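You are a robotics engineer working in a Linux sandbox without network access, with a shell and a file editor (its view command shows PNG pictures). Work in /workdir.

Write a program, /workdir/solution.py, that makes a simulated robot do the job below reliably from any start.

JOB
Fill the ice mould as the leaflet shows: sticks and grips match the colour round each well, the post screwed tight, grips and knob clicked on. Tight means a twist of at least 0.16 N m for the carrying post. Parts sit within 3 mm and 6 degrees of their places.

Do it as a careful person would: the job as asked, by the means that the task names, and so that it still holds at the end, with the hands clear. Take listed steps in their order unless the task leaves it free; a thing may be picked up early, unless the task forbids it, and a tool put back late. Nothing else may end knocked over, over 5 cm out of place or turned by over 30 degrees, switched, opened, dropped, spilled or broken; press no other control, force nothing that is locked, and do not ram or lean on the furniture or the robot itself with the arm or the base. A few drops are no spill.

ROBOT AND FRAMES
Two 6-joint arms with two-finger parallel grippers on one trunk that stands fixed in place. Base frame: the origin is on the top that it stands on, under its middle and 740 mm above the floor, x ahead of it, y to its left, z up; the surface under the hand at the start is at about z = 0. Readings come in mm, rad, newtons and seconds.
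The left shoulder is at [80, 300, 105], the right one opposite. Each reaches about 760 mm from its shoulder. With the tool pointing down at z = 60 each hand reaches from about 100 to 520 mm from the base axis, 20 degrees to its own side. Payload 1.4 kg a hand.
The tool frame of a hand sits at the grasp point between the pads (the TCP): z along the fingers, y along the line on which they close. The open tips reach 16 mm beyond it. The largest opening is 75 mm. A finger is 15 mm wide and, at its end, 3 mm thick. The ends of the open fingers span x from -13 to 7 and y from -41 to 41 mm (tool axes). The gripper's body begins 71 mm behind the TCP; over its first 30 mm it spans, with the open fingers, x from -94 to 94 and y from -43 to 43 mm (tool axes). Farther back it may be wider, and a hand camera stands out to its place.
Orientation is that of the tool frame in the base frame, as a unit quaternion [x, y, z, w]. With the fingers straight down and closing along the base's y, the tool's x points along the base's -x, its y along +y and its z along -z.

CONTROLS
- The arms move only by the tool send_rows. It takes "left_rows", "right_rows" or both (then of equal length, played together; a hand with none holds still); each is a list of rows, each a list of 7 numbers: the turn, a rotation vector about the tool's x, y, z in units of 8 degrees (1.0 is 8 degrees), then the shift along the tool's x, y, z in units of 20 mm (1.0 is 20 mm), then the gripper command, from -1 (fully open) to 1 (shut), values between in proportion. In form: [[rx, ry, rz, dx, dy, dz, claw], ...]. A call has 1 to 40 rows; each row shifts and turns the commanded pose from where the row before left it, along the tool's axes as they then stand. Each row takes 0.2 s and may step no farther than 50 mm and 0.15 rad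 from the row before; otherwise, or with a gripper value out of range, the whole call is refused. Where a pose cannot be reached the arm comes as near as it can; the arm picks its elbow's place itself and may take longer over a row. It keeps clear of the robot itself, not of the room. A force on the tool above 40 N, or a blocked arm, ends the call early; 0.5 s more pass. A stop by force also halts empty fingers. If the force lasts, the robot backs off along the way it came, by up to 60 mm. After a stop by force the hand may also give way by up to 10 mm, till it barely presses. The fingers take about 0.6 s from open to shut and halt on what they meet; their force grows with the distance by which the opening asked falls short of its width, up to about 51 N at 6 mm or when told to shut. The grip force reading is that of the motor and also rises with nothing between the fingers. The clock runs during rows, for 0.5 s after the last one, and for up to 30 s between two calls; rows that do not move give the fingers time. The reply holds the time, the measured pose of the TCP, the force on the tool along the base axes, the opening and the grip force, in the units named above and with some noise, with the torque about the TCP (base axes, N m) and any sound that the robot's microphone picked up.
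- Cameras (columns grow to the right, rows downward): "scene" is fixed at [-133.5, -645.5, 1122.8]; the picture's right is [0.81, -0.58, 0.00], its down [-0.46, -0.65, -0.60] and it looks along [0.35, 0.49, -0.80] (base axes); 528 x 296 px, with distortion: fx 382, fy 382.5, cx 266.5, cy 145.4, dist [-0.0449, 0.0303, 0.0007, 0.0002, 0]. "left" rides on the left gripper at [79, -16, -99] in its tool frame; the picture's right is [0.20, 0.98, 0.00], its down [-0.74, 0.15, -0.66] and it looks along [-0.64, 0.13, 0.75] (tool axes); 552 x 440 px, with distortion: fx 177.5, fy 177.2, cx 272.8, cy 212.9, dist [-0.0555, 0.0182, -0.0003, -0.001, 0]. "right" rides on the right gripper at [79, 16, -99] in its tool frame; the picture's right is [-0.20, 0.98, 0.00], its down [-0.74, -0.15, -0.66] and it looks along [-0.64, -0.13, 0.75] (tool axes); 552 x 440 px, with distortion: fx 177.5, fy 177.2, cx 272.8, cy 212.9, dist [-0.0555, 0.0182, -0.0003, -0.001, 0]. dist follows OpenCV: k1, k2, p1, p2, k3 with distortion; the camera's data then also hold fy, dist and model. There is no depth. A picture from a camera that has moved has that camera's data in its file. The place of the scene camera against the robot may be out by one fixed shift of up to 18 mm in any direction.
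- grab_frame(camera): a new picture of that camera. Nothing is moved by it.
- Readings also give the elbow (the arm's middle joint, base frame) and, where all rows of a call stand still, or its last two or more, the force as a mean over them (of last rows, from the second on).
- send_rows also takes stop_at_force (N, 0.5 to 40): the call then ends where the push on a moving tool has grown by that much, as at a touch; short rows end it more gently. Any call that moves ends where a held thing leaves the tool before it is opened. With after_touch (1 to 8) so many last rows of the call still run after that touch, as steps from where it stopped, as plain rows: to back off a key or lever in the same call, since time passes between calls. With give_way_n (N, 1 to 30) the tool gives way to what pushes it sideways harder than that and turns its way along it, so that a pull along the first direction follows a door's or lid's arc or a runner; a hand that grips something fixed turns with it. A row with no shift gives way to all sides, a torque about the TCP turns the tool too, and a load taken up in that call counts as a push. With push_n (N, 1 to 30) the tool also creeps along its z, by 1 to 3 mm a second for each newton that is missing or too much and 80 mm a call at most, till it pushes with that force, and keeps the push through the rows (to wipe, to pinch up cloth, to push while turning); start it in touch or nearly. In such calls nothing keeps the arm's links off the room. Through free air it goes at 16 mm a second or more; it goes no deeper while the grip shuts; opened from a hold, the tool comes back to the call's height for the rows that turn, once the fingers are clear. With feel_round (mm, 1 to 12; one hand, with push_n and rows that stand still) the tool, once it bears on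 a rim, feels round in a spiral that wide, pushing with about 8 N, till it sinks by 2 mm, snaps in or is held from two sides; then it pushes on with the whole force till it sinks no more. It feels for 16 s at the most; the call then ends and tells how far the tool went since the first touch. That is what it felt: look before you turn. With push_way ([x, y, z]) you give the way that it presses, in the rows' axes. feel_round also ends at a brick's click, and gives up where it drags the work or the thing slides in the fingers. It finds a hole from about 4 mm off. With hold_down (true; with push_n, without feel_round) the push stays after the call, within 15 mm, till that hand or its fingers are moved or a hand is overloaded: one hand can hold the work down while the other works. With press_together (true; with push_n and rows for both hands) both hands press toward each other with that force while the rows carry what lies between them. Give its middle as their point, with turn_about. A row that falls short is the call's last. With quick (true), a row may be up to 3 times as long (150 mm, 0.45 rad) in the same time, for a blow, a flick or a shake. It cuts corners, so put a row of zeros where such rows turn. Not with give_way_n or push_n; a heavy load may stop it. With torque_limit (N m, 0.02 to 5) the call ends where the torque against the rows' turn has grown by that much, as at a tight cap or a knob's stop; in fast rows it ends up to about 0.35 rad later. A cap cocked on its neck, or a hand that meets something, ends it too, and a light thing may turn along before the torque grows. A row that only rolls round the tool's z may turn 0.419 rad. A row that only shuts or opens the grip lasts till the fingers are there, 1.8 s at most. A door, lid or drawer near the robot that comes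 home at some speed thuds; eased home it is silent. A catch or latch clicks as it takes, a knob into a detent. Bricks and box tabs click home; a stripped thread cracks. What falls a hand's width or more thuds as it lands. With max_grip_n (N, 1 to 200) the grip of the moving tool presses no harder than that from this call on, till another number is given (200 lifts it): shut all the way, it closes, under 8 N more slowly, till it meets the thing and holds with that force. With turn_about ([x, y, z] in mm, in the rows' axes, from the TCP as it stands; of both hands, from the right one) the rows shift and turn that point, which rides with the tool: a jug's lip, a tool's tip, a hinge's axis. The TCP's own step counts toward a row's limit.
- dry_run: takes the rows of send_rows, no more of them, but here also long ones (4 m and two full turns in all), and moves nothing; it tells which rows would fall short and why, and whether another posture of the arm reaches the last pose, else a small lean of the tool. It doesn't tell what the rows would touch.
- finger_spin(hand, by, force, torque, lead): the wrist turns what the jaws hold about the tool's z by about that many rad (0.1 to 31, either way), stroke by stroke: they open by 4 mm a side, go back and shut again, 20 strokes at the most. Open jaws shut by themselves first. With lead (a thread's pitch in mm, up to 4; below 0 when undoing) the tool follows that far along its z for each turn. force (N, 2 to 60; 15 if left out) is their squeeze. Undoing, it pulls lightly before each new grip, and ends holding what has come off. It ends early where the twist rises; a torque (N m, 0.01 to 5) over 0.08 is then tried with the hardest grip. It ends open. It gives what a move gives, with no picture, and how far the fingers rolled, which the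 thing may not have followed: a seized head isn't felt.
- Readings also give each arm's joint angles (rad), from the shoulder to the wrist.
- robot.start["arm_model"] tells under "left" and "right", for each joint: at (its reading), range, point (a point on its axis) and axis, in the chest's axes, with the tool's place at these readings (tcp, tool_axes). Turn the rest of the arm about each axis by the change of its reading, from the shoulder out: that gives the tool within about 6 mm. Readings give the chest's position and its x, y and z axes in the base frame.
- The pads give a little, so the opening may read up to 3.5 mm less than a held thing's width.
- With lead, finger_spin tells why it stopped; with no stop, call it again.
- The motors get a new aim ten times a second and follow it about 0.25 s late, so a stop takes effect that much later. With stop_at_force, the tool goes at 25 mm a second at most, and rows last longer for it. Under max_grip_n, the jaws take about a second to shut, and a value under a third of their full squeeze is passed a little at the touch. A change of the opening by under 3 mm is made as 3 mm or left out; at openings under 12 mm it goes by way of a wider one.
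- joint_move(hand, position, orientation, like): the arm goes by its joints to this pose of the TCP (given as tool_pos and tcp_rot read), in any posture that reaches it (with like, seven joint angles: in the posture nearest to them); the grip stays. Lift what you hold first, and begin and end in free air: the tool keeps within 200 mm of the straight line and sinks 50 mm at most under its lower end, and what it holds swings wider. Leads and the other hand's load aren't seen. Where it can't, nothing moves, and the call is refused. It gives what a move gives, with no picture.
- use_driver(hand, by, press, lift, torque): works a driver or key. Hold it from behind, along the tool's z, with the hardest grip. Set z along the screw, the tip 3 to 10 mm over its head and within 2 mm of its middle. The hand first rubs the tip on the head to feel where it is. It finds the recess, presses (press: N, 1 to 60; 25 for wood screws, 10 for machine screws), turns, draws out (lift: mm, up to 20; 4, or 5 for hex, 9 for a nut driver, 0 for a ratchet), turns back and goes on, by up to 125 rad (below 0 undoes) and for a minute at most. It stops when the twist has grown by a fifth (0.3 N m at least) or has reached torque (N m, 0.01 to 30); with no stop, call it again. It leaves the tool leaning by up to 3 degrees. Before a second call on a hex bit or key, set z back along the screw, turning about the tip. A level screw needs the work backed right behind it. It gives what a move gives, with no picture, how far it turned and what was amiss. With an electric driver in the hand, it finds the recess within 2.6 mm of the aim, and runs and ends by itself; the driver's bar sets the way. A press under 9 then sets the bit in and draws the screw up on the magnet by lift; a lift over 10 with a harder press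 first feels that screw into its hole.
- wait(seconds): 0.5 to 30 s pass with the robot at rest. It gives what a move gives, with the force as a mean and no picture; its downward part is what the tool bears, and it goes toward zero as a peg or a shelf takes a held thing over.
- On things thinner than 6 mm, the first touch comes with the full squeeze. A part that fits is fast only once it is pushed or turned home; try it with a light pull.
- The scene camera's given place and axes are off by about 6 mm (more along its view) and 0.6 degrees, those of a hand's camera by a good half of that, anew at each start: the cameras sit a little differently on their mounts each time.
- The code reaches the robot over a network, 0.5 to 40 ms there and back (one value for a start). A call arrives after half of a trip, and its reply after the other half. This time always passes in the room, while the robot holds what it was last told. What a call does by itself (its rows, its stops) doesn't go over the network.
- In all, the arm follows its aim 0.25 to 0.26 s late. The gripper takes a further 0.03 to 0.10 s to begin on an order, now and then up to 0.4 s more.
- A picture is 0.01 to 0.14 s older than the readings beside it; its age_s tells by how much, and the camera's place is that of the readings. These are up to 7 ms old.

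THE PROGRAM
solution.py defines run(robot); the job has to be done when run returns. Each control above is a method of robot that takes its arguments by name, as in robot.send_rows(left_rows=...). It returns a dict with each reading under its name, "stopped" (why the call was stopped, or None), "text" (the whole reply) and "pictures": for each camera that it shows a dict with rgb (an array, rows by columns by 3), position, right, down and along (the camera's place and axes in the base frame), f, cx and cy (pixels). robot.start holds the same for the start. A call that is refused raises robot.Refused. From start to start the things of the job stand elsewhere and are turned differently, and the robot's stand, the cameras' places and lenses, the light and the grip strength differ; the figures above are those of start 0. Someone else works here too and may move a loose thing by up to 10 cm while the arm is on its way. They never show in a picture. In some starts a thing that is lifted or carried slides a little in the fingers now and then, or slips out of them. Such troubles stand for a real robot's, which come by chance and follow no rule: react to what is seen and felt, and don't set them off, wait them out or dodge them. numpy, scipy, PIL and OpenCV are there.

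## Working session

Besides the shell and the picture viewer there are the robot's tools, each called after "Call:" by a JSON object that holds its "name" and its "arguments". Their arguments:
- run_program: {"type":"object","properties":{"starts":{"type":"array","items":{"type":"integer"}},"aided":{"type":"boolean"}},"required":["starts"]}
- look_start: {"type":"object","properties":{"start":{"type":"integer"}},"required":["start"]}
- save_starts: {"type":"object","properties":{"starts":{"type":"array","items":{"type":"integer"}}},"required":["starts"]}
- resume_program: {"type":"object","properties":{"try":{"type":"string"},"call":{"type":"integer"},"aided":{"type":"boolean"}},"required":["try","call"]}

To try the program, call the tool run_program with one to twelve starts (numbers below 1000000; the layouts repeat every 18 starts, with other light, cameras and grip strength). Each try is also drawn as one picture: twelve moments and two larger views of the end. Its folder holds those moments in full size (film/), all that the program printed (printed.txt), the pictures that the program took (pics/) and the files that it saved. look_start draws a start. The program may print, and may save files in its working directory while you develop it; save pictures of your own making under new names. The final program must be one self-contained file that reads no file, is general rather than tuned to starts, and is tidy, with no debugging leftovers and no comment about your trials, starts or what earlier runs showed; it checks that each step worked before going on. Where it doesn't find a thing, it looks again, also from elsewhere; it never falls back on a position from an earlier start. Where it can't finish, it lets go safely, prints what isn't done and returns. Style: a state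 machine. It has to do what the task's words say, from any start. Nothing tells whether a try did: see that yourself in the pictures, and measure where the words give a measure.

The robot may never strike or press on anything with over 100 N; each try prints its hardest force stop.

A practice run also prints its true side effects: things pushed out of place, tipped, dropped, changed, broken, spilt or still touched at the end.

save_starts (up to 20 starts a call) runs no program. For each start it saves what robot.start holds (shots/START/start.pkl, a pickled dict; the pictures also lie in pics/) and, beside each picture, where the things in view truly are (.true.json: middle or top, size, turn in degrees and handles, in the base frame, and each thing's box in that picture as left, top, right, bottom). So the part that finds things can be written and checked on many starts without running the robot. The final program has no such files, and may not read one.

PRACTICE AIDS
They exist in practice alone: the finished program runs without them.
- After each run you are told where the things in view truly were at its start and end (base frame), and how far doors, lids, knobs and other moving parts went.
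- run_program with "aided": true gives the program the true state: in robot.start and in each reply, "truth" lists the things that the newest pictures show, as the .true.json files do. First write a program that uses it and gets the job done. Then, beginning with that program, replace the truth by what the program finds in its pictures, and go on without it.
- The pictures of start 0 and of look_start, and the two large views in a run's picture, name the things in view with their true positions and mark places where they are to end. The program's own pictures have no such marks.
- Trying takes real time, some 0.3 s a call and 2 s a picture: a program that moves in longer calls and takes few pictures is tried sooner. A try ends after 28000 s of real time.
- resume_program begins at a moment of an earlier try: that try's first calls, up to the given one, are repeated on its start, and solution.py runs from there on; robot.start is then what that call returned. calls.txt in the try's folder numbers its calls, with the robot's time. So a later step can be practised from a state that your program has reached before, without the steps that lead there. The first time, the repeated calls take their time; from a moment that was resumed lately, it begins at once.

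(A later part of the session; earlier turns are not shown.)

```bash
cd /workdir && cat src/a_geom.py src/b_vision.py
```

```text
"""Fills the ice mould in the leaflet's order: post, tubes, sticks, grips, knob."""
import re
from collections import Counter, namedtuple
from contextlib import suppress
from enum import Enum, auto
from functools import lru_cache
from itertools import product

import cv2
import numpy as np
from scipy.optimize import least_squares
from scipy.sparse.csgraph import dijkstra
from scipy.spatial.transform import Rotation

# ---------------------------------------------------------------- geometry (mm, rad)

UP = np.array([0.0, 0.0, 1.0])
FINGERS_DOWN = np.diag([-1.0, 1.0, -1.0])
SIDE = {"left": 1, "right": -1}
OTHER = {"left": "right", "right": "left"}

UPPER_ARM, FOREARM, FOREARM_RISE, WRIST_DROP = 264.0, np.hypot(245, 60), np.arctan2(60, 245), 74.0
WRIST_TO_TCP = np.array([44.0, 0.0, 166.3])
JOINT_MIN = np.array([-2.583, -1.536, 0.33, -1.536, 0.035, -2.059])
JOINT_MAX = np.array([3.019, 2.059, 3.054, 1.536, 3.107, 2.059])


def rot_x(a):
    c, s = np.cos(a), np.sin(a)
    return np.array([[1, 0, 0], [0, c, -s], [0, s, c]])


def rot_y(a):
    c, s = np.cos(a), np.sin(a)
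    return np.array([[c, 0, s], [0, 1, 0], [-s, 0, c]])


def rot_z(a):
    c, s = np.cos(a), np.sin(a)
    return np.array([[c, -s, 0], [s, c, 0], [0, 0, 1]])


def rot(vector):
    return cv2.Rodrigues(np.asarray(vector, float))[0]


def rotvec(matrix):
    return Rotation.from_matrix(matrix).as_rotvec()


def norm(v):
    return np.linalg.norm(v, axis=-1)


def unit(v):
    return v / (norm(v)[..., None] + 1e-12)


def wrap(angle, period=2 * np.pi):
    return (angle + period / 2) % period - period / 2


def level(angle):
    """Horizontal unit vector(s) with this heading."""
    return np.stack([np.cos(angle), np.sin(angle), np.zeros_like(angle)], -1)


def attitude(heading, lean):
    """Tool orientation: jaws level, fingers leaning from straight down toward the heading."""
    return rot_z(heading) @ rot_y(-lean) @ FINGERS_DOWN


class Pose:
    def __init__(self, p, R):
        self.p, self.R = np.array(p, float), R

    def __matmul__(self, other):
        return Pose(self.p + self.R @ other.p, self.R @ other.R)

    def __call__(self, points):
        return np.asarray(points, float) @ self.R.T + self.p

    def inverse(self):
        return Pose(-self.R.T @ self.p, self.R.T)

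    def shifted(self, by):
        return Pose(self.p + by, self.R)

    def turned(self, vector, about):
        R = rot(vector)
        return Pose(about + R @ (self.p - about), R @ self.R)

    def toward(self, other, share):
        return Pose(self.p + share * (other.p - self.p), rot(share * rotvec(other.R @ self.R.T)) @ self.R)


STILL = Pose(np.zeros(3), np.eye(3))


def chain(side, q):
    """The tool's pose, and a point on and the direction of each joint's axis."""
    s = SIDE[side]
    base = np.array([60.0, 300.0 * s, 105.0])
    R0 = rot_z(-s * q[0])
    shoulder = base + 20 * R0[:, 0]
    R = R0 @ rot_y(q[1])
    elbow = shoulder + UPPER_ARM * R[:, 2]
    R = R @ rot_y(q[2] - np.pi / 2)
    pitch = elbow + R @ [245.0, 0.0, 60.0]
    R3 = R @ rot_y(q[3] - np.pi / 2)
    wrist = pitch - WRIST_DROP * R3[:, 2]
    R4 = R3 @ rot_x(s * (q[4] - np.pi / 2))
    R = R4 @ rot_z(s * q[5]) @ FINGERS_DOWN
    points = np.array([base, shoulder, elbow, pitch, wrist, wrist])
    axes = np.array([-s * UP, R0[:, 1], R0[:, 1], R0[:, 1], s * R3[:, 0], s * R4[:, 2]])
    return Pose(wrist + R @ WRIST_TO_TCP, R), points, axes


def forward(side, q):
    return chain(side, q)[0]


def jacobian(side, q, point):
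    _, points, axes = chain(side, q)
    return np.vstack([np.cross(axes, point - points).T, axes.T])


def inverse(side, pose):
    """Joint angles (elbow up) for a tool pose, or None beyond the arm's length."""
    s = SIDE[side]
    wrist = pose.p - pose.R @ WRIST_TO_TCP - [60.0, 300.0 * s, 105.0]
    swing = np.arctan2(wrist[1], wrist[0])
    M = rot_z(-swing) @ pose.R @ FINGERS_DOWN
    pitch = np.arctan2(M[0, 2], M[2, 2])
    x = np.hypot(wrist[0], wrist[1]) - 20 + WRIST_DROP * np.sin(pitch)
    z = wrist[2] + WRIST_DROP * np.cos(pitch)
    span = np.hypot(x, z)
    if not 30 < span < UPPER_ARM + FOREARM:
        return None
    upper = np.arctan2(z, x) + np.arccos((UPPER_ARM ** 2 + span ** 2 - FOREARM ** 2) / (2 * UPPER_ARM * span))
    fore = FOREARM_RISE - np.arctan2(z - UPPER_ARM * np.sin(upper), x - UPPER_ARM * np.cos(upper))
    return np.array([-s * swing, np.pi / 2 - upper, fore + upper, pitch - fore + np.pi / 2,
                     np.pi / 2 - s * np.arcsin(M[1, 2]), s * np.arctan2(M[1, 0], M[1, 1])])


def joint_room(q):
    return -1.0 if q is None else min((q - JOINT_MIN).min(), (JOINT_MAX - q).min())


class Trouble(Exception):
    """A step can't go on as planned."""


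# ---------------------------------------------------------------- pictures

BLOCK_RADIUS, BLOCK_TOP, WELL_CIRCLE, RING_RADIUS, TRAY_TOP = 100.0, 30.0, 63.7, 25.1, 4.0


class View:
    """A picture, its lens, and the best known pose of its camera."""

    def __init__(self, picture):
        rgb = picture["rgb"].astype(np.float32)
        cast = rgb[385:435, 235:285].mean((0, 1)) * [0.975, 1.0, 1.01]   # the gripper's grey body
        self.rgb = (rgb * cast.mean() / cast).astype(np.float32)
        self.focal = np.array([picture["f"], picture.get("fy", picture["f"])])
        self.centre = np.array([picture["cx"], picture["cy"]])
        self.dist = np.array(picture.get("dist", np.zeros(5)), float)
        u, _, v = np.linalg.svd(np.array([picture["right"], picture["down"], picture["along"]], float).T)
        self.pose = Pose(picture["position"], u @ v)
        self.free = np.ones(self.rgb.shape[:2], np.float32)
        self.free[:4] = self.free[-4:] = self.free[:, :4] = self.free[:, -4:] = 0

    def pixels(self, points, pose=None):
        pose = pose or self.pose
        local = (np.asarray(points, float) - pose.p) @ pose.R
        depth = np.maximum(local[..., 2], 1e-3)
        x, y = np.clip(local[..., 0] / depth, -9, 9), np.clip(local[..., 1] / depth, -9, 9)
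        k1, k2, p1, p2, k3 = self.dist
        r2 = np.minimum(x * x + y * y, 5.0)
        gain = 1 + r2 * (k1 + r2 * (k2 + r2 * k3))
        return np.stack([x * gain + 2 * p1 * x * y + p2 * (r2 + 2 * x * x),
                         y * gain + p1 * (r2 + 2 * y * y) + 2 * p2 * x * y], -1) * self.focal + self.centre

    def sample(self, image, pixels):
        flat = pixels.reshape(-1, 2).astype(np.float32)
        count = len(flat)
        flat = np.vstack([flat, np.zeros((1024 - count % 1024, 2), np.float32)]).reshape(-1, 1024, 2)
        values = cv2.remap(image, flat, None, cv2.INTER_LINEAR, borderMode=cv2.BORDER_REPLICATE)
        return values.reshape(-1, *image.shape[2:])[:count].reshape(pixels.shape[:-1] + image.shape[2:])

    def sees(self, pixels):
        return self.sample(self.free, pixels) > 0.99

    def shows(self, points, pixels, solids, margin):
        """Which points are neither behind the hand nor behind one of the solids."""
        shown = self.sees(pixels)
        for solid in solids:
            shown &= ~solid.blocks(self.pose.p, points, margin)
        return shown

    def across(self, points, tangents, outward, pose=None):
        """Pixels of points on a curve, and the curve's outward normals in the picture."""
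        at = self.pixels(points, pose)
        along = self.pixels(points + 0.1 * tangents, pose) - at
        normals = unit(np.stack([along[..., 1], -along[..., 0]], -1))
        sign = ((self.pixels(points + 0.1 * outward, pose) - at) * normals).sum(-1)
        return at, normals * np.where(sign < 0, -1.0, 1.0)[..., None]

    def profiles(self, image, at, normals, reach):
        """Offsets along the normals, and the image's step (inside less outside) at each of them."""
        offsets = np.arange(-reach - 1, reach + 1.01, 0.25)
        values = self.sample(image, at[:, None] + offsets[:, None] * normals[:, None])
        return offsets[4:-4], values[:, :-8] - values[:, 8:]

    def saturation(self):
        return 1 - (self.rgb.min(2) + 12) / (self.rgb.max(2) + 12)


def peaks(offsets, strength, preference=1.0):
    """Place (finer than a pixel) and height of the best peak in each row."""
    best = (strength * preference).argmax(1)
    rows = np.arange(len(best))
    for _ in range(4):
        near = np.clip(best[:, None] + [0, -1, 1], 0, len(offsets) - 1)
        best = near[rows, strength[rows[:, None], near].argmax(1)]
    height = strength[rows, best]
    window = np.pad(strength, ((0, 0), (5, 5)))[rows[:, None], best[:, None] + np.arange(11)]
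    weight = np.maximum(window - 0.6 * height[:, None], 0)
    place = offsets[best] + 0.25 * (weight @ np.arange(-5, 6)) / (weight.sum(1) + 1e-9)
    return place, np.where((best > 0) & (best < len(offsets) - 1), height, 0.0)


def robust_step(slopes, errors, weights, prior_root, prior_errors, scale):
    """One outlier-proof least-squares step with a Gaussian prior; also gives the information matrix."""
    step = np.zeros(slopes.shape[1])
    for _ in range(6):
        w = weights / (1 + ((errors - slopes @ step) / scale) ** 2) ** 2
        information = slopes.T @ (slopes * w[:, None]) + prior_root.T @ prior_root
        step = np.linalg.solve(information, slopes.T @ (w * errors) + prior_root.T @ prior_root @ prior_errors)
    return step, information


class Block:
    def __init__(self, x, y, turn):
        self.centre, self.turn = np.array([x, y, BLOCK_TOP]), turn

    @staticmethod
    def at(frame):
        return Block(*frame.p[:2], np.arctan2(frame.R[1, 0], frame.R[0, 0]))

    def well(self, k):
        return self.centre + WELL_CIRCLE * level(self.turn + np.asarray(k) * np.pi / 3)

    def frame(self):
        return Pose(self.centre, rot_z(self.turn))


def search_block(view, pose):
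    """How well six coloured rings stand out at their best place in the picture, and that place."""
    cell, origin = 2.0, np.array([60.0, -380.0])
    x, y = np.meshgrid(origin[0] + cell * np.arange(260), origin[1] + cell * np.arange(360), indexing="ij")
    at = view.pixels(np.stack([x, y, np.full_like(x, BLOCK_TOP)], -1), pose)
    seen = view.sees(at)
    coloured = np.clip((view.sample(view.saturation(), at) - 0.22) / 0.13, 0, 1)
    radius = cell * np.hypot(*np.mgrid[-18:19, -18:19])

    def share(image, inner, outer):
        kernel = ((radius > inner) & (radius < outer)).astype(np.float32)
        return cv2.filter2D(image.astype(np.float32), -1, kernel / kernel.sum())

    ring = share(coloured * seen, 18.5, 25) - share(np.where(seen, coloured, 1), 27, 34)
    ring = cv2.blur(cv2.dilate(np.maximum(ring, 0), np.ones((3, 3))), (3, 3))
    padded, best = np.pad(ring, 40), (-1.0, None)
    for turn in np.radians(np.arange(0, 60, 2.0)):
        shifts = np.round(Block(0, 0, turn).well(np.arange(6))[:, :2] / cell).astype(int) + 40
        score = sum(padded[i:i + 260, j:j + 360] for i, j in shifts) / 6
        if score.max() > best[0]:
            best = (score.max(), Block(*(origin + cell * np.array(np.unravel_index(score.argmax(), score.shape))), turn))
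    return best


def chroma_against(view, grey, solids):
    """How colourful each pixel is, compared with the surface at some grey points."""
    at = view.pixels(grey)
    samples = np.vstack([view.sample(view.rgb, at)[view.shows(grey, at, solids, 2.0)] + 1, np.ones(3)])
    rgb = view.rgb / np.median(samples / samples.mean(1, keepdims=True), 0).astype(np.float32)
    return rgb.max(2) - rgb.min(2)


def fit_rings(view, block, solids=(), shift=6.0, tilt=0.02, reaches=(7, 4, 2.5, 2)):
    """The block's frame as the picture shows it, from the rings' outer edges; None if they don't fit."""
    outward = np.tile(level(np.arange(60) * np.pi / 30), (6, 1))
    points = np.repeat(block.well(np.arange(6)), 60, 0) + RING_RADIUS * outward
    tangents = np.cross(UP, outward)
    chroma = chroma_against(view, points + 4 * outward, solids)
    prior = np.diag([1 / shift, 1 / shift, 1 / shift, 1 / tilt, 1 / tilt, 1 / max(tilt, shift / 150), 1 / 0.15])
    total, pose = np.zeros(7), view.pose
    for reach in reaches:
        at, normals = view.across(points, tangents, outward, pose)
        open_ = view.shows(points, at, solids, 2.0)
        if open_.sum() < 30:
            return None
        at, normals, used = at[open_], normals[open_], points[open_]
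        errors, height = peaks(*view.profiles(chroma, at, normals, reach))
        errors -= total[6]
        found = height > 10
        moves = [pose.shifted(0.01 * e) for e in np.eye(3)] + [pose.turned(1e-4 * e, block.centre) for e in np.eye(3)]
        slopes = np.stack([((view.pixels(used, moved) - at) * normals).sum(1) / size
                           for moved, size in zip(moves, [0.01] * 3 + [1e-4] * 3)] + [np.ones(len(at))], 1)
        step, _ = robust_step(slopes, errors, found / 0.3 ** 2, prior, -total, max(reach / 2.5, 0.7))
        total += step
        pose = view.pose.turned(total[3:6], block.centre).shifted(total[:3])
    agree = found & (abs(errors - slopes @ step) < 0.6)
    if agree.sum() < 30 or agree.mean() < 0.55:
        return None
    return view.pose @ pose.inverse() @ block.frame()


def find_block(view, solids, turn):
    """The block's frame, wherever it is in the picture and though the camera's tilt is badly known; or None.

    Of the six like frames it is that nearest to the given turn; the solids stand in it."""
    across, given = np.cross(UP, unit(view.pose.R[:, 2] * [1, 1, 0])), view.pose
    poses = [given.turned(tilt * across, given.p).shifted(-160 * tilt * UP) for tilt in (0, 0.05, -0.05, 0.1, -0.1)]
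    (_, block), view.pose = max(((search_block(view, pose), pose) for pose in poses), key=lambda found: found[0][0])
    block.turn = turn + wrap(block.turn - turn, np.pi / 3)
    frame = fit_rings(view, block, [part.moved(block.frame()) for part in solids], 15, 0.06, (10, 7, 4, 2.5, 2, 2))
    frame, view.pose = frame and given @ view.pose.inverse() @ frame, given
    return frame
```

```bash
cd /workdir && cat src/c_parts.py src/d_hand.py
```

```text
# ---------------------------------------------------------------- parts

# Each shape is a stack of cylinders (radius, from, to), measured from its foot.
SHAPES = {
    "post": [(9.7, 0, 79), (13.6, 79, 100), (5.0, 100, 114)],
    "tube": [(14.3, 0, 2.5), (17.0, 2.5, 50)],
    "stick": [(8.8, 0, 2.5), (10.7, 2.5, 59.3), (10.0, 59.3, 60.3)],
    "grip": [(20.7, 0, 29), (19.3, 29, 30.5), (8.0, 30.5, 48), (6.9, 48, 49)],
    "knob": [(14.2, 0, 1), (15.2, 1, 18.5), (19.4, 18.5, 20), (21.0, 20, 28.5), (18.4, 28.5, 31)],
}
TOP_EDGES = {"post": ("plain", 13.3, 100), "tube": ("ridge", 15.25, 50), "stick": ("plain", 10.0, 60.3)}
COLLAR = {"post": 18, "stick": 12}
WEIGHTS = {"post": 1.5}
COLOURS = ("purple", "orange", "green")

# grasp: height of the pads above the part's foot; opening: of the jaws, to go round it.
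# Then heights of its foot above the block: where it meets what it goes on, and at home; and the steps by which
# it is lowered, each as the height aimed at and the height that it has to get below.
Handling = namedtuple("Handling", "grasp opening entry seat steps")
HANDLING = {
    "post": Handling(88, 44, 14, 0, ((6.5, 10.5), (1, 9))),
    "tube": Handling(36, 48, 0, -19, ((-8, -4), (-20, -14))),
    "stick": Handling(53, 36, 31, -15, ((22.5, 26.5), (-4, 4))),
    "grip": Handling(45, 32, 43, 20, ((24, 27.9),)),
    "knob": Handling(22, 56, 114, 100, ((106.5, 110.5), (100, 107))),
}
HIDDEN = {"tube": 21, "stick": 48}   # so much of a seated part is out of sight
CLICKING = ("grip", "knob")
HOVER = 40.0


class Part:
    def __init__(self, kind, colour, foot, axis=UP):
        self.kind, self.colour, self.foot, self.axis = kind, colour, np.array(foot, float), unit(np.array(axis, float))
        self.shape = SHAPES[kind]
        self.height, self.radius = self.shape[-1][2], max(step[0] for step in self.shape)

    def __str__(self):
        return " ".join(filter(None, [self.colour, self.kind]))

    def moved(self, pose):
        return Part(self.kind, self.colour, pose(self.foot), pose.R @ self.axis)

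    def shifted(self, by):
        return Part(self.kind, self.colour, self.foot + by, self.axis)

    def laid(self, spot, heading):
        """The part as it rests on its side, with its middle over a spot."""
        radius, low, _ = max(self.shape)
        slope = (radius - self.shape[0][0]) / low if low > self.height / 2 else 0.0
        foot = spot + (radius - slope * low) * UP - self.height / 2 * level(heading)
        return Part(self.kind, self.colour, foot, level(heading) + slope * UP)

    def middle(self):
        return self.foot + self.axis * self.height / 2

    def lies(self):
        return self.axis[2] < 0.7

    def width(self, height):
        """What the pads feel at this height over the foot."""
        return 2 * max((radius for radius, low, high in self.shape if low - 4 < height < high + 6), default=-FULL_GAP)

    def surface(self):
        return np.vstack([self.circle(radius, height, 0, 8)[0] for radius, low, high in self.shape
                          for height in np.linspace(low, high, int((high - low) / 20) + 2)])

    def cylinders(self):
        """Upright cylinders (x, y, radius, top) that contain the part."""
        if self.lies():
            return [[x, y, radius + 1, z + radius] for radius, low, high in self.shape
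                    for x, y, z in self.foot + np.arange(low, high + 4, 8)[:, None] * self.axis]
        return [[*self.foot[:2], radius, self.foot[2] + high] for radius, _, high in self.shape
                if not any(wider > radius and higher > high for wider, _, higher in self.shape)]

    def blocks(self, eye, points, margin, beyond=1.0):
        """Whether the line of sight to each point (or so many times as far) passes through the part."""
        start, rays = eye - self.foot, points - eye
        z, dz = start @ self.axis, rays @ self.axis
        dz = np.where(abs(dz) < 1e-6, 1e-6, dz)
        start, rays = start - z * self.axis, rays - dz[:, None] * self.axis
        a, b = (rays * rays).sum(1) + 1e-9, rays @ start
        hit = np.zeros(len(points), bool)
        for radius, low, high in self.shape:
            root = b * b - a * (start @ start - (radius + margin) ** 2)
            half = np.sqrt(np.maximum(root, 0))
            t0, t1 = (low - margin - z) / dz, (high + margin - z) / dz
            enter = np.maximum(np.maximum((-b - half) / a, np.minimum(t0, t1)), 0)
            leave = np.minimum(np.minimum((half - b) / a, np.maximum(t0, t1)), beyond)
            hit |= (root > 0) & (enter < leave)
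        return hit

    def outline(self, eye, spacing=2.0):
        """Points on the part's silhouette, the directions along it, and those out of it."""
        toward = eye - self.foot
        toward = toward - (toward @ self.axis) * self.axis
        pieces = []
        for radius, low, high in self.shape:
            pieces += [self.circle(radius, low, -1, spacing), self.circle(radius, high, 1, spacing)]
            if norm(toward) > 1.05 * radius:
                heights = np.arange(low + spacing, high - spacing / 2, spacing)[:, None]
                for graze in np.arccos(radius / norm(toward)) * np.array([1, -1]):
                    radial = rot(graze * self.axis) @ unit(toward)
                    pieces.append(np.broadcast_arrays(self.foot + heights * self.axis + radius * radial, self.axis, radial))
        edge = np.concatenate(pieces, 1)
        return edge[:, ~self.blocks(eye, edge[0] + 0.05 * edge[2], 0.0, beyond=9.0)]

    def circle(self, radius, height, facing, spacing):
        u = unit(np.cross(self.axis, [0.8, 0.5, 0.3]))
        angles = np.arange(0, 2 * np.pi, spacing / radius)[:, None]
        radial = np.cos(angles) * u + np.sin(angles) * np.cross(self.axis, u)
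        return np.array([self.foot + height * self.axis + radius * radial, np.cross(self.axis, radial), radial + facing * self.axis])

    def edges(self, eye, sunk):
        """The edges to be looked for, each with the way in which it shows; the lowest so many mm are out of sight."""
        outline = self.outline(eye)
        heights = (outline[0] - self.foot) @ self.axis
        if self.kind not in TOP_EDGES:
            return [("colour", outline[:, heights > sunk])]
        style, radius, height = TOP_EDGES[self.kind]
        top = self.circle(radius, height, 0, 1.5)
        return [("plain" if self.kind == "post" else "colour", outline[:, (heights > sunk) & (abs(heights - height) > 0.1)]),
                (style, top[:, ~self.blocks(eye, top[0] + 0.1 * self.axis, 0.0)])]


# The colour of each part: direction in RGB, range of brightness, and the angle at which a colour is no longer like it.
NEUTRAL = (0.577, 0.577, 0.577)
LOOKS = {
    ("stick", "green"): ((0.56, 0.76, 0.33), 50, 170, 0.22), ("grip", "green"): ((0.44, 0.80, 0.41), 110, 300, 0.22),
    ("stick", "orange"): ((0.89, 0.44, 0.13), 140, 290, 0.25), ("grip", "orange"): ((0.85, 0.48, 0.20), 180, 350, 0.18),
    ("stick", "purple"): ((0.81, 0.35, 0.46), 55, 180, 0.25), ("grip", "purple"): ((0.64, 0.38, 0.67), 110, 340, 0.22),
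    ("tube", None): (NEUTRAL, 250, 400, 0.13), ("knob", None): (NEUTRAL, 170, 450, 0.09), ("post", None): (NEUTRAL, 130, 450, 0.11),
}


def likeness(rgb, kind, colour):
    """From 0 to 1, how much each pixel has the part's hue."""
    direction, low, _, limit = LOOKS[kind, colour]
    brightness = norm(rgb) + 1e-3
    angle = np.arccos(np.minimum(rgb @ unit(np.array(direction)) / brightness, 1))
    return (np.clip(1 - angle / limit, 0, 0.8) / 0.8 * (brightness > 0.6 * low)).astype(np.float32)


def edge_strength(view, part, style, at, normals, reach):
    """How much each place along the normals looks like the part's edge; 1 is just enough."""
    offsets, change = view.profiles(view.rgb, at, normals, reach)
    if style == "plain":
        return offsets, norm(change) / 10
    if style == "ridge":
        blue = cv2.GaussianBlur(np.ascontiguousarray(view.rgb[..., 2]), (0, 0), 0.7)
        inner, middle, outer = (view.sample(blue, at[:, None] + (offsets[:, None] + d) * normals[:, None]) for d in (-3, 0, 3))
        return offsets, np.sqrt(np.maximum(middle - inner, 0) * np.maximum(middle - outer, 0)) / 4
    direction, low, high, _ = LOOKS[part.kind, part.colour]
    direction = unit(np.array(direction, np.float32))
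    unlike = norm(view.rgb - np.clip(view.rgb @ direction, low, high)[..., None] * direction)
    toward = np.maximum(-view.profiles(unlike, at, normals, reach)[1], 0)
    return offsets, toward / 4 if part.kind == "tube" else np.sqrt(toward * norm(change)) / 12


class Fit:
    """A part moved onto its edges in a picture.

    The columns of spread are the likely moves: shifts of the part's middle and turns about it.
    shown is the share of its edges that is in view, agreed the share of those that fits,
    and ends_agreed the same for the edges that the third move shifts."""

    def __init__(self, view, part, spread, others=(), sunk=-1.0, reaches=(5, 3, 2)):
        self.part, self.shown, self.agreed, self.ends_agreed, self.covariance = part, 0.0, 0.0, 0.0, spread @ spread.T
        middle, total = part.middle(), np.zeros(spread.shape[1] + 1)

        def motion(x):
            move = spread @ x[:-1]
            return STILL.turned(move[3:], middle).shifted(move[:3])

        for reach in reaches:
            now, rows, count = motion(total), [], 0
            for style, (points, tangents, outward) in part.moved(now).edges(view.pose.p, sunk):
                at, normals = view.across(points, tangents, outward)
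                shown = view.shows(points, at, others, 2.0)
                count += len(shown)
                if not shown.any():
                    continue
                points, at, normals = now.inverse()(points[shown]), at[shown], normals[shown]
                offsets, strength = edge_strength(view, part, style, at, normals, reach)
                errors, height = peaks(offsets, strength, np.exp(-(offsets / reach) ** 2 / 2))
                slopes = [((view.pixels(motion(total + 1e-3 * e)(points)) - at) * normals).sum(1) / 1e-3
                          for e in np.eye(len(total))[:-1]]
                swell = 0.0 if style == "ridge" else 0.25
                rows += list(np.column_stack([errors - swell * total[-1], height > 1, *slopes, np.full(len(at), swell)]))
            if len(rows) < 15:
                return
            rows = np.array(rows)
            errors, found, slopes = rows[:, 0], rows[:, 1], rows[:, 2:]
            step, information = robust_step(slopes, errors, found / 0.8 ** 2, np.eye(len(total)), -total, max(reach / 2, 1.0))
            total += step
        self.part, self.shown = part.moved(motion(total)), len(rows) / count
        fitting = found * (abs(errors - slopes @ step) < 0.9)
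        self.agreed, self.ends_agreed = np.mean(fitting), np.average(fitting, weights=abs(slopes[:, 2]))
        self.covariance = spread @ np.linalg.inv(information)[:-1, :-1] @ spread.T


LYING = np.diag([5, 5, 5, 0.1, 0.1, 0.1])


def standing(aside, up):
    return np.diag([aside, aside, up, 0, 0, 0])[:, :3]


def held_at(load):
    """How far from the foot of a held part (tool frame) the pads are."""
    return (PAD - load.foot) @ load.axis


def fills(load, gap, slide=0.0):
    """Whether a held part, slid so far along its axis, is as wide as the gap between the fingers."""
    return abs(load.width(held_at(load) - slide) - gap) < 5


def slides(load, gap):
    """How far a held part may have slid along its axis."""
    back = np.arange(3.5, max(held_at(load) - HANDLING[load.kind].grasp, 0) + 4, 3.5)
    return [slide for slide in (0, *back, *np.arange(-3.5, -33, -3.5)) if fills(load, gap, slide)]


def fit_load(view, tool, load, solids, settle, knocked):
    """The held part (tool frame): as it was, unless the picture shows clearly that it has slid or swivelled.

    With settle, a good fit close by is taken as well; a part that has been knocked is readily believed to have swivelled."""
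    part, jaws, pad = load.moved(tool), tool.R[:, 1], tool(PAD)

    def fit(slide, angle, spread):
        """The spread is that across the pads, toward one of them, along the axis, and of the turns about the first two."""
        start = part.shifted(slide * part.axis).moved(STILL.turned(angle * jaws, pad))
        across = np.cross(jaws, start.axis)
        moves = [[*way, 0, 0, 0] for way in (across, jaws, start.axis)]
        moves += [[*np.cross(way, start.middle() - pad), *way] for way in (across, jaws)]
        return Fit(view, start, np.transpose(moves) * spread, solids)

    def in_hand(fit):
        return fit.part.moved(tool.inverse())

    if not fills(load, view.gap):   # it has slipped on to a thinner end, and may hang askew
        fits = [fit(slide, angle, [1.5, 0.6, 1.5, 0.02, 0.05]) for slide in slides(load, view.gap) for angle in (0, 0.06, -0.06)]
        return in_hand(max(fits, key=lambda fit: (fit.agreed + fit.ends_agreed) * fills(in_hand(fit), view.gap)))
    spread = [1.2, 0.4, 1.2, 0, 0.025 * (load.kind == "stick")] if settle else [0.6, 0.4, 1.2, 0, 0]
    fits = [fit(slide, 0, spread) for slide in slides(load, view.gap)]
    stay, best = fits[0], max(fits, key=lambda fit: fit.ends_agreed * (fit.shown > 0.33))
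    if best.shown > 0.33 and best.ends_agreed > max(0.5, stay.ends_agreed + 0.25):
        return in_hand(best)
    if settle:
        return in_hand(stay) if stay.agreed > 0.62 else load
    best = max((fit(0, angle, [0.3, 0.4, 1.0, 0, 0.05]) for angle in (0, 0.06, -0.06)), key=lambda fit: fit.agreed)
    needed = max(0.75, stay.agreed + (-0.02 if knocked else 0.2))
    return in_hand(best) if best.shown > 0.48 and best.agreed > needed and norm(best.part.foot - part.foot) > 1.2 else load


def ring_colours(view, frame, solids):
    """For each well, how much of its ring in the picture has each of the colours."""
    hues = np.array([LOOKS["grip", colour][0] for colour in COLOURS])
    hues, votes = unit(hues - hues.mean(1, keepdims=True)), np.zeros((6, 3))
    for k in range(6):
        points = frame(WELL_CIRCLE * level(k * np.pi / 3) + 21.5 * level(np.arange(24) * np.pi / 12))
        at = view.pixels(points)
        rgb = view.sample(view.rgb, at)[view.shows(points, at, solids, 2.0)]
        votes[k] = (unit(rgb - rgb.mean(1, keepdims=True)) @ hues.T > 0.8).sum(0) / len(points)
    return votes


def standout(view, kind, colour, feet):
    """How well a part standing on each of the feet would stand out in the picture, and how far that counts."""
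    radius, low, high = {"post": (13.6, 100, 100), "stick": (10.7, 14, 56), "knob": (21, 27, 31)}.get(kind, max(SHAPES[kind]))
    u = unit((view.pose.p - feet) * [1, 1, 0])[:, None]
    v = np.cross(UP, u)
    heights = np.linspace(low, high, 4)

    def mean(image, places):
        a, b, z = np.array(places).T[:, :, None]
        at = view.pixels(feet[:, None] + a * u + b * v + z * UP)
        seen = view.sees(at)
        return (view.sample(image, at) * seen).sum(1) / (seen.sum(1) + 1e-6), seen.mean(1)

    r, out, like = 0.65 * radius, radius + 5, likeness(view.rgb, kind, colour)
    inside, seen = mean(like, [(0, b, z) for b in (-r, r) for z in heights] + [(r, 0, low), (-r, 0, high), (0, 0, high)])
    around = [(0, b, z) for b in (-out, out) for z in heights] + [(-out, 0, high), (-0.7 * out, 0.7 * out, high), (-0.7 * out, -0.7 * out, high)]
    outside, _ = mean(like, around + [(out, 0, -2)] * 2)
    score = inside - outside
    if kind == "post":
        shade = np.log(view.rgb.mean(2) + 10)
        shaft, beside = ([(0, b, z) for b in (-w, w) for z in (20, 35, 50, 65)] for w in (6, 16))
        score = 0.6 * score + np.clip(mean(shade, beside)[0] - mean(shade, shaft)[0], -0.3, 0.3)
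    return score, (seen > 0.3) * seen ** 2


def steep(view, feet):
    """Whether the camera looks down on these places steeply enough to tell things apart."""
    toward = view.pose.p - feet
    return (toward[..., 2] > 0.62 * norm(toward)) & view.sees(view.pixels(feet + 25 * UP))


def search_parts(views, kind, colour, count, known, feet):
    """Up to so many parts of one kind that stand on any of these places, apart from the known ones."""
    total, weight = np.zeros(len(feet)), np.zeros(len(feet))
    for view in views:
        near = np.flatnonzero(steep(view, feet))
        score, counts = standout(view, kind, colour, feet[near])
        total[near] += score * counts
        weight[near] += counts
    score, found = total / (weight + 0.6), []
    for part in known:
        score[norm((feet - part.foot)[:, :2]) < part.radius + 8] = 0
    for _ in range(count + 14):
        best = score.argmax()
        if len(found) == count or score[best] < 0.12:
            break
        fits = [Fit(view, Part(kind, colour, feet[best]), standing(4, 1.5), [*known, *found], COLLAR.get(kind, -1), (7, 5, 3, 2))
                for view in views if steep(view, feet[best])]
        weights = np.array([fit.shown ** 3 / norm(fit.covariance.diagonal()) ** 0.25 for fit in fits]) + 1e-9
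        agreed = weights @ [fit.agreed for fit in fits] / weights.sum() if fits else 0.0
        good = agreed > (0.55 if colour else 0.66) and max(fit.shown for fit in fits) > 0.6
        score[norm(feet - feet[best]) < (32 if good else 14)] = 0
        if good:
            weights *= [fit.agreed ** 4 for fit in fits]
            found.append(Part(kind, colour, weights @ [fit.part.foot for fit in fits] / weights.sum()))
    return found


def fallen_guesses(view, kind, colour, known, places):
    """The few ways of lying on one of these places in which a part would stand out best in the picture."""
    model, like = Part(kind, colour, np.zeros(3)), likeness(view.rgb, kind, colour)
    middles = places + 0.85 * model.radius * UP
    at = view.pixels(middles)
    middles = middles[steep(view, middles) & view.shows(middles, at, known, 3.0) & (view.sample(like, at) > 0.2)]
    axes, heights = level(np.arange(36) * np.pi / 18), np.linspace(0.1, 0.9, 7) * model.height
    radii = np.array([next(radius for radius, _, high in model.shape if height < high) for height in heights])[:, None]
    score, guesses = np.zeros((len(middles), len(axes))), []
    for k, axis in enumerate(axes):
        centres = middles[:, None] + (heights - model.height / 2)[:, None] * axis
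        aside = unit(np.cross(axis, view.pose.p - middles))[:, None]
        for way in (aside, -aside):
            inside, outside = view.pixels(centres + way * radii / 2), view.pixels(centres + way * (radii + 5))
            contrast = np.minimum(norm(view.sample(view.rgb, inside) - view.sample(view.rgb, outside)) / 40, 1)
            score[:, k] += (contrast * view.sample(like, inside) * view.sees(outside)).mean(1)
    while len(guesses) < 16 and score.max(initial=0) > 0.4:
        m, k = np.unravel_index(score.argmax(), score.shape)
        score[np.ix_(norm(middles - middles[m]) < 10, axes @ axes[k] > 0.9)] = 0
        guesses.append(Part(kind, colour, middles[m] - axes[k] * model.height / 2, axes[k]))
    return guesses


def search_fallen(views, kind, colour, known, places):
    """How well a part on its side fits the pictures at its best place, and the part there."""
    return max((fit_fallen(views[k:] + views[:k], guess, known) for k, view in enumerate(views)
                for guess in fallen_guesses(view, kind, colour, known, places)), key=lambda found: found[0], default=(0.0, None))


def fit_fallen(views, part, known):
    """How well a lying part fits the pictures, in which it is fitted one after the other, and where it then is."""
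    views, spread, fits = [view for view in views if steep(view, part.middle())], LYING, []
    for view in 2 * views:
        fits.append(Fit(view, part, spread, known, -1, (7, 5, 3, 2)))
        part, spread = fits[-1].part, np.linalg.cholesky(fits[-1].covariance + 0.03 * LYING ** 2)
    fits = fits[len(views):]
    return sum(fit.agreed * fit.shown for fit in fits) / (sum(fit.shown for fit in fits) + 0.3) * part.lies(), part

# ---------------------------------------------------------------- the hand's own shape (tool frame)

FULL_GAP = 75.0
PAD = np.array([-1.0, 0.0, 10.0])


def finger_corners(gap, sign):
    """Corners of a finger and of the slide that carries it."""
    finger = [[7, 0, 16], [7, 2.5, 16], [-6, 0, 16], [7, 0, -58], [7, 24, -50], [-72, 0, -58], [-72, 4, -58], [-50, 0, -35]]
    slide = [[x, y, z] for x in (8, -80) for y in (-40, 26) for z in (-57, -72)]
    return [(np.array(corners, float) + [0, gap / 2, 0]) * [1, sign, 1] for corners in (finger, slide)]


def hand_mask(view, mount):
    """Zero where the hand covers the picture."""
    free = np.ones(view.rgb.shape[:2], np.uint8)
    body = np.array([[x, y, z] for x in (10, -90) for y in (-46, 46) for z in (-70, -170)], float)
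    for corners in [*finger_corners(view.gap, 1), *finger_corners(view.gap, -1), body]:
        cv2.fillConvexPoly(free, cv2.convexHull(np.round(view.pixels(corners, mount)).astype(np.int32)), 0)
    return cv2.erode(free, np.ones((5, 5)), borderValue=0).astype(np.float32)


def fit_fingers(views, mount):
    """The camera's place on the hand (shift, turn) from the fingers' outlines, and its information matrix."""
    lines = [((6.8, 18.8, -40), (6.8, 7.8, -13.8), 1, 14), ((6.8, 6.5, -9.1), (6.8, 2.8, 11.5), 1, 10),
             ((-49.5, 1.9, -35), (-13.6, -0.5, 4.4), -1, 18), ((6, 1.4, 16), (6, 1.6, 16), 0, 1)]
    points, tangents, outward = [], [], []
    for sign in (1, -1):
        for start, end, side, count in lines:
            line = (np.linspace(start, end, count) + [0, FULL_GAP / 2, 0]) * [1, sign, 1]
            points += list(line)
            tangents += [unit(np.subtract(end, start) * [1, sign, 1])] * count
            outward += [[0, side * sign, side == 0]] * count
    points, tangents, outward = np.array(points), np.array(tangents), np.array(outward, float)
    grey = np.mean([view.rgb.mean(2) for view in views], 0)
    view, total, prior = views[0], np.zeros(6), np.diag(1 / np.array([4, 4, 4, 0.004, 0.004, 0.004]))
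    for reach in (12, 9, 6, 4, 3, 2):
        at, normals = view.across(points, tangents, outward, remount(mount, total))
        offsets, steps = view.profiles(grey, at, normals, reach)
        errors, height = peaks(offsets, -steps)
        slopes = np.stack([((view.pixels(points, remount(mount, total + 1e-4 * e)) - at) * normals).sum(1) / 1e-4
                           for e in np.eye(6)], 1)
        step, information = robust_step(slopes, errors, (height > 15) / 0.6 ** 2, prior, -total, reach / 3)
        total += step
    return total, information


def remount(mount, error):
    return Pose(mount.p + error[:3], rot(error[3:]) @ mount.R)


@lru_cache
def hand_points(side, gap):
    """Points all over the hand's surface, camera included."""
    points = []
    for sign in (1, -1):
        for z in np.linspace(16, -58, 11):
            thick, back = np.interp(z, [-58, -50, -12, 16], [24, 23, 7, 2.5]), max(-6 - 0.88 * (16 - z), -75)
            points += [[7 + u * (back - 7), sign * (gap / 2 + thick * (1 - u) + 2.5 * u), z]
                       for u in np.linspace(0, 1, int((7 - back) / 10) + 2)]
            points += [[x, sign * gap / 2, z] for x in (7, back)]
        points += [[x, sign * y, -58] for x in np.linspace(-80, 7, 8) for y in (0, gap / 4, gap / 2, gap / 2 + 24)]
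    points += [[x, y, z] for x in np.linspace(-90, 10, 9) for y in np.linspace(-43, 43, 7) for z in (-71, -86, -101)
               if z == -71 or x in (-90, 10) or abs(y) == 43]
    points += [[-44 + 33 * np.cos(a), 33 * np.sin(a), z] for z in range(-115, -200, -20) for a in np.arange(12) * np.pi / 6]
    points += [[x, -SIDE[side] * 0.19 * x + y, -112] for x in np.linspace(15, 80, 6) for y in (-9, 9)]
    around = unit(np.array([d for d in np.ndindex(3, 3, 3) if d != (1, 1, 1)]) - 1.0)
    return np.vstack([points, [93, -SIDE[side] * 18, -110] + 19 * around])
```

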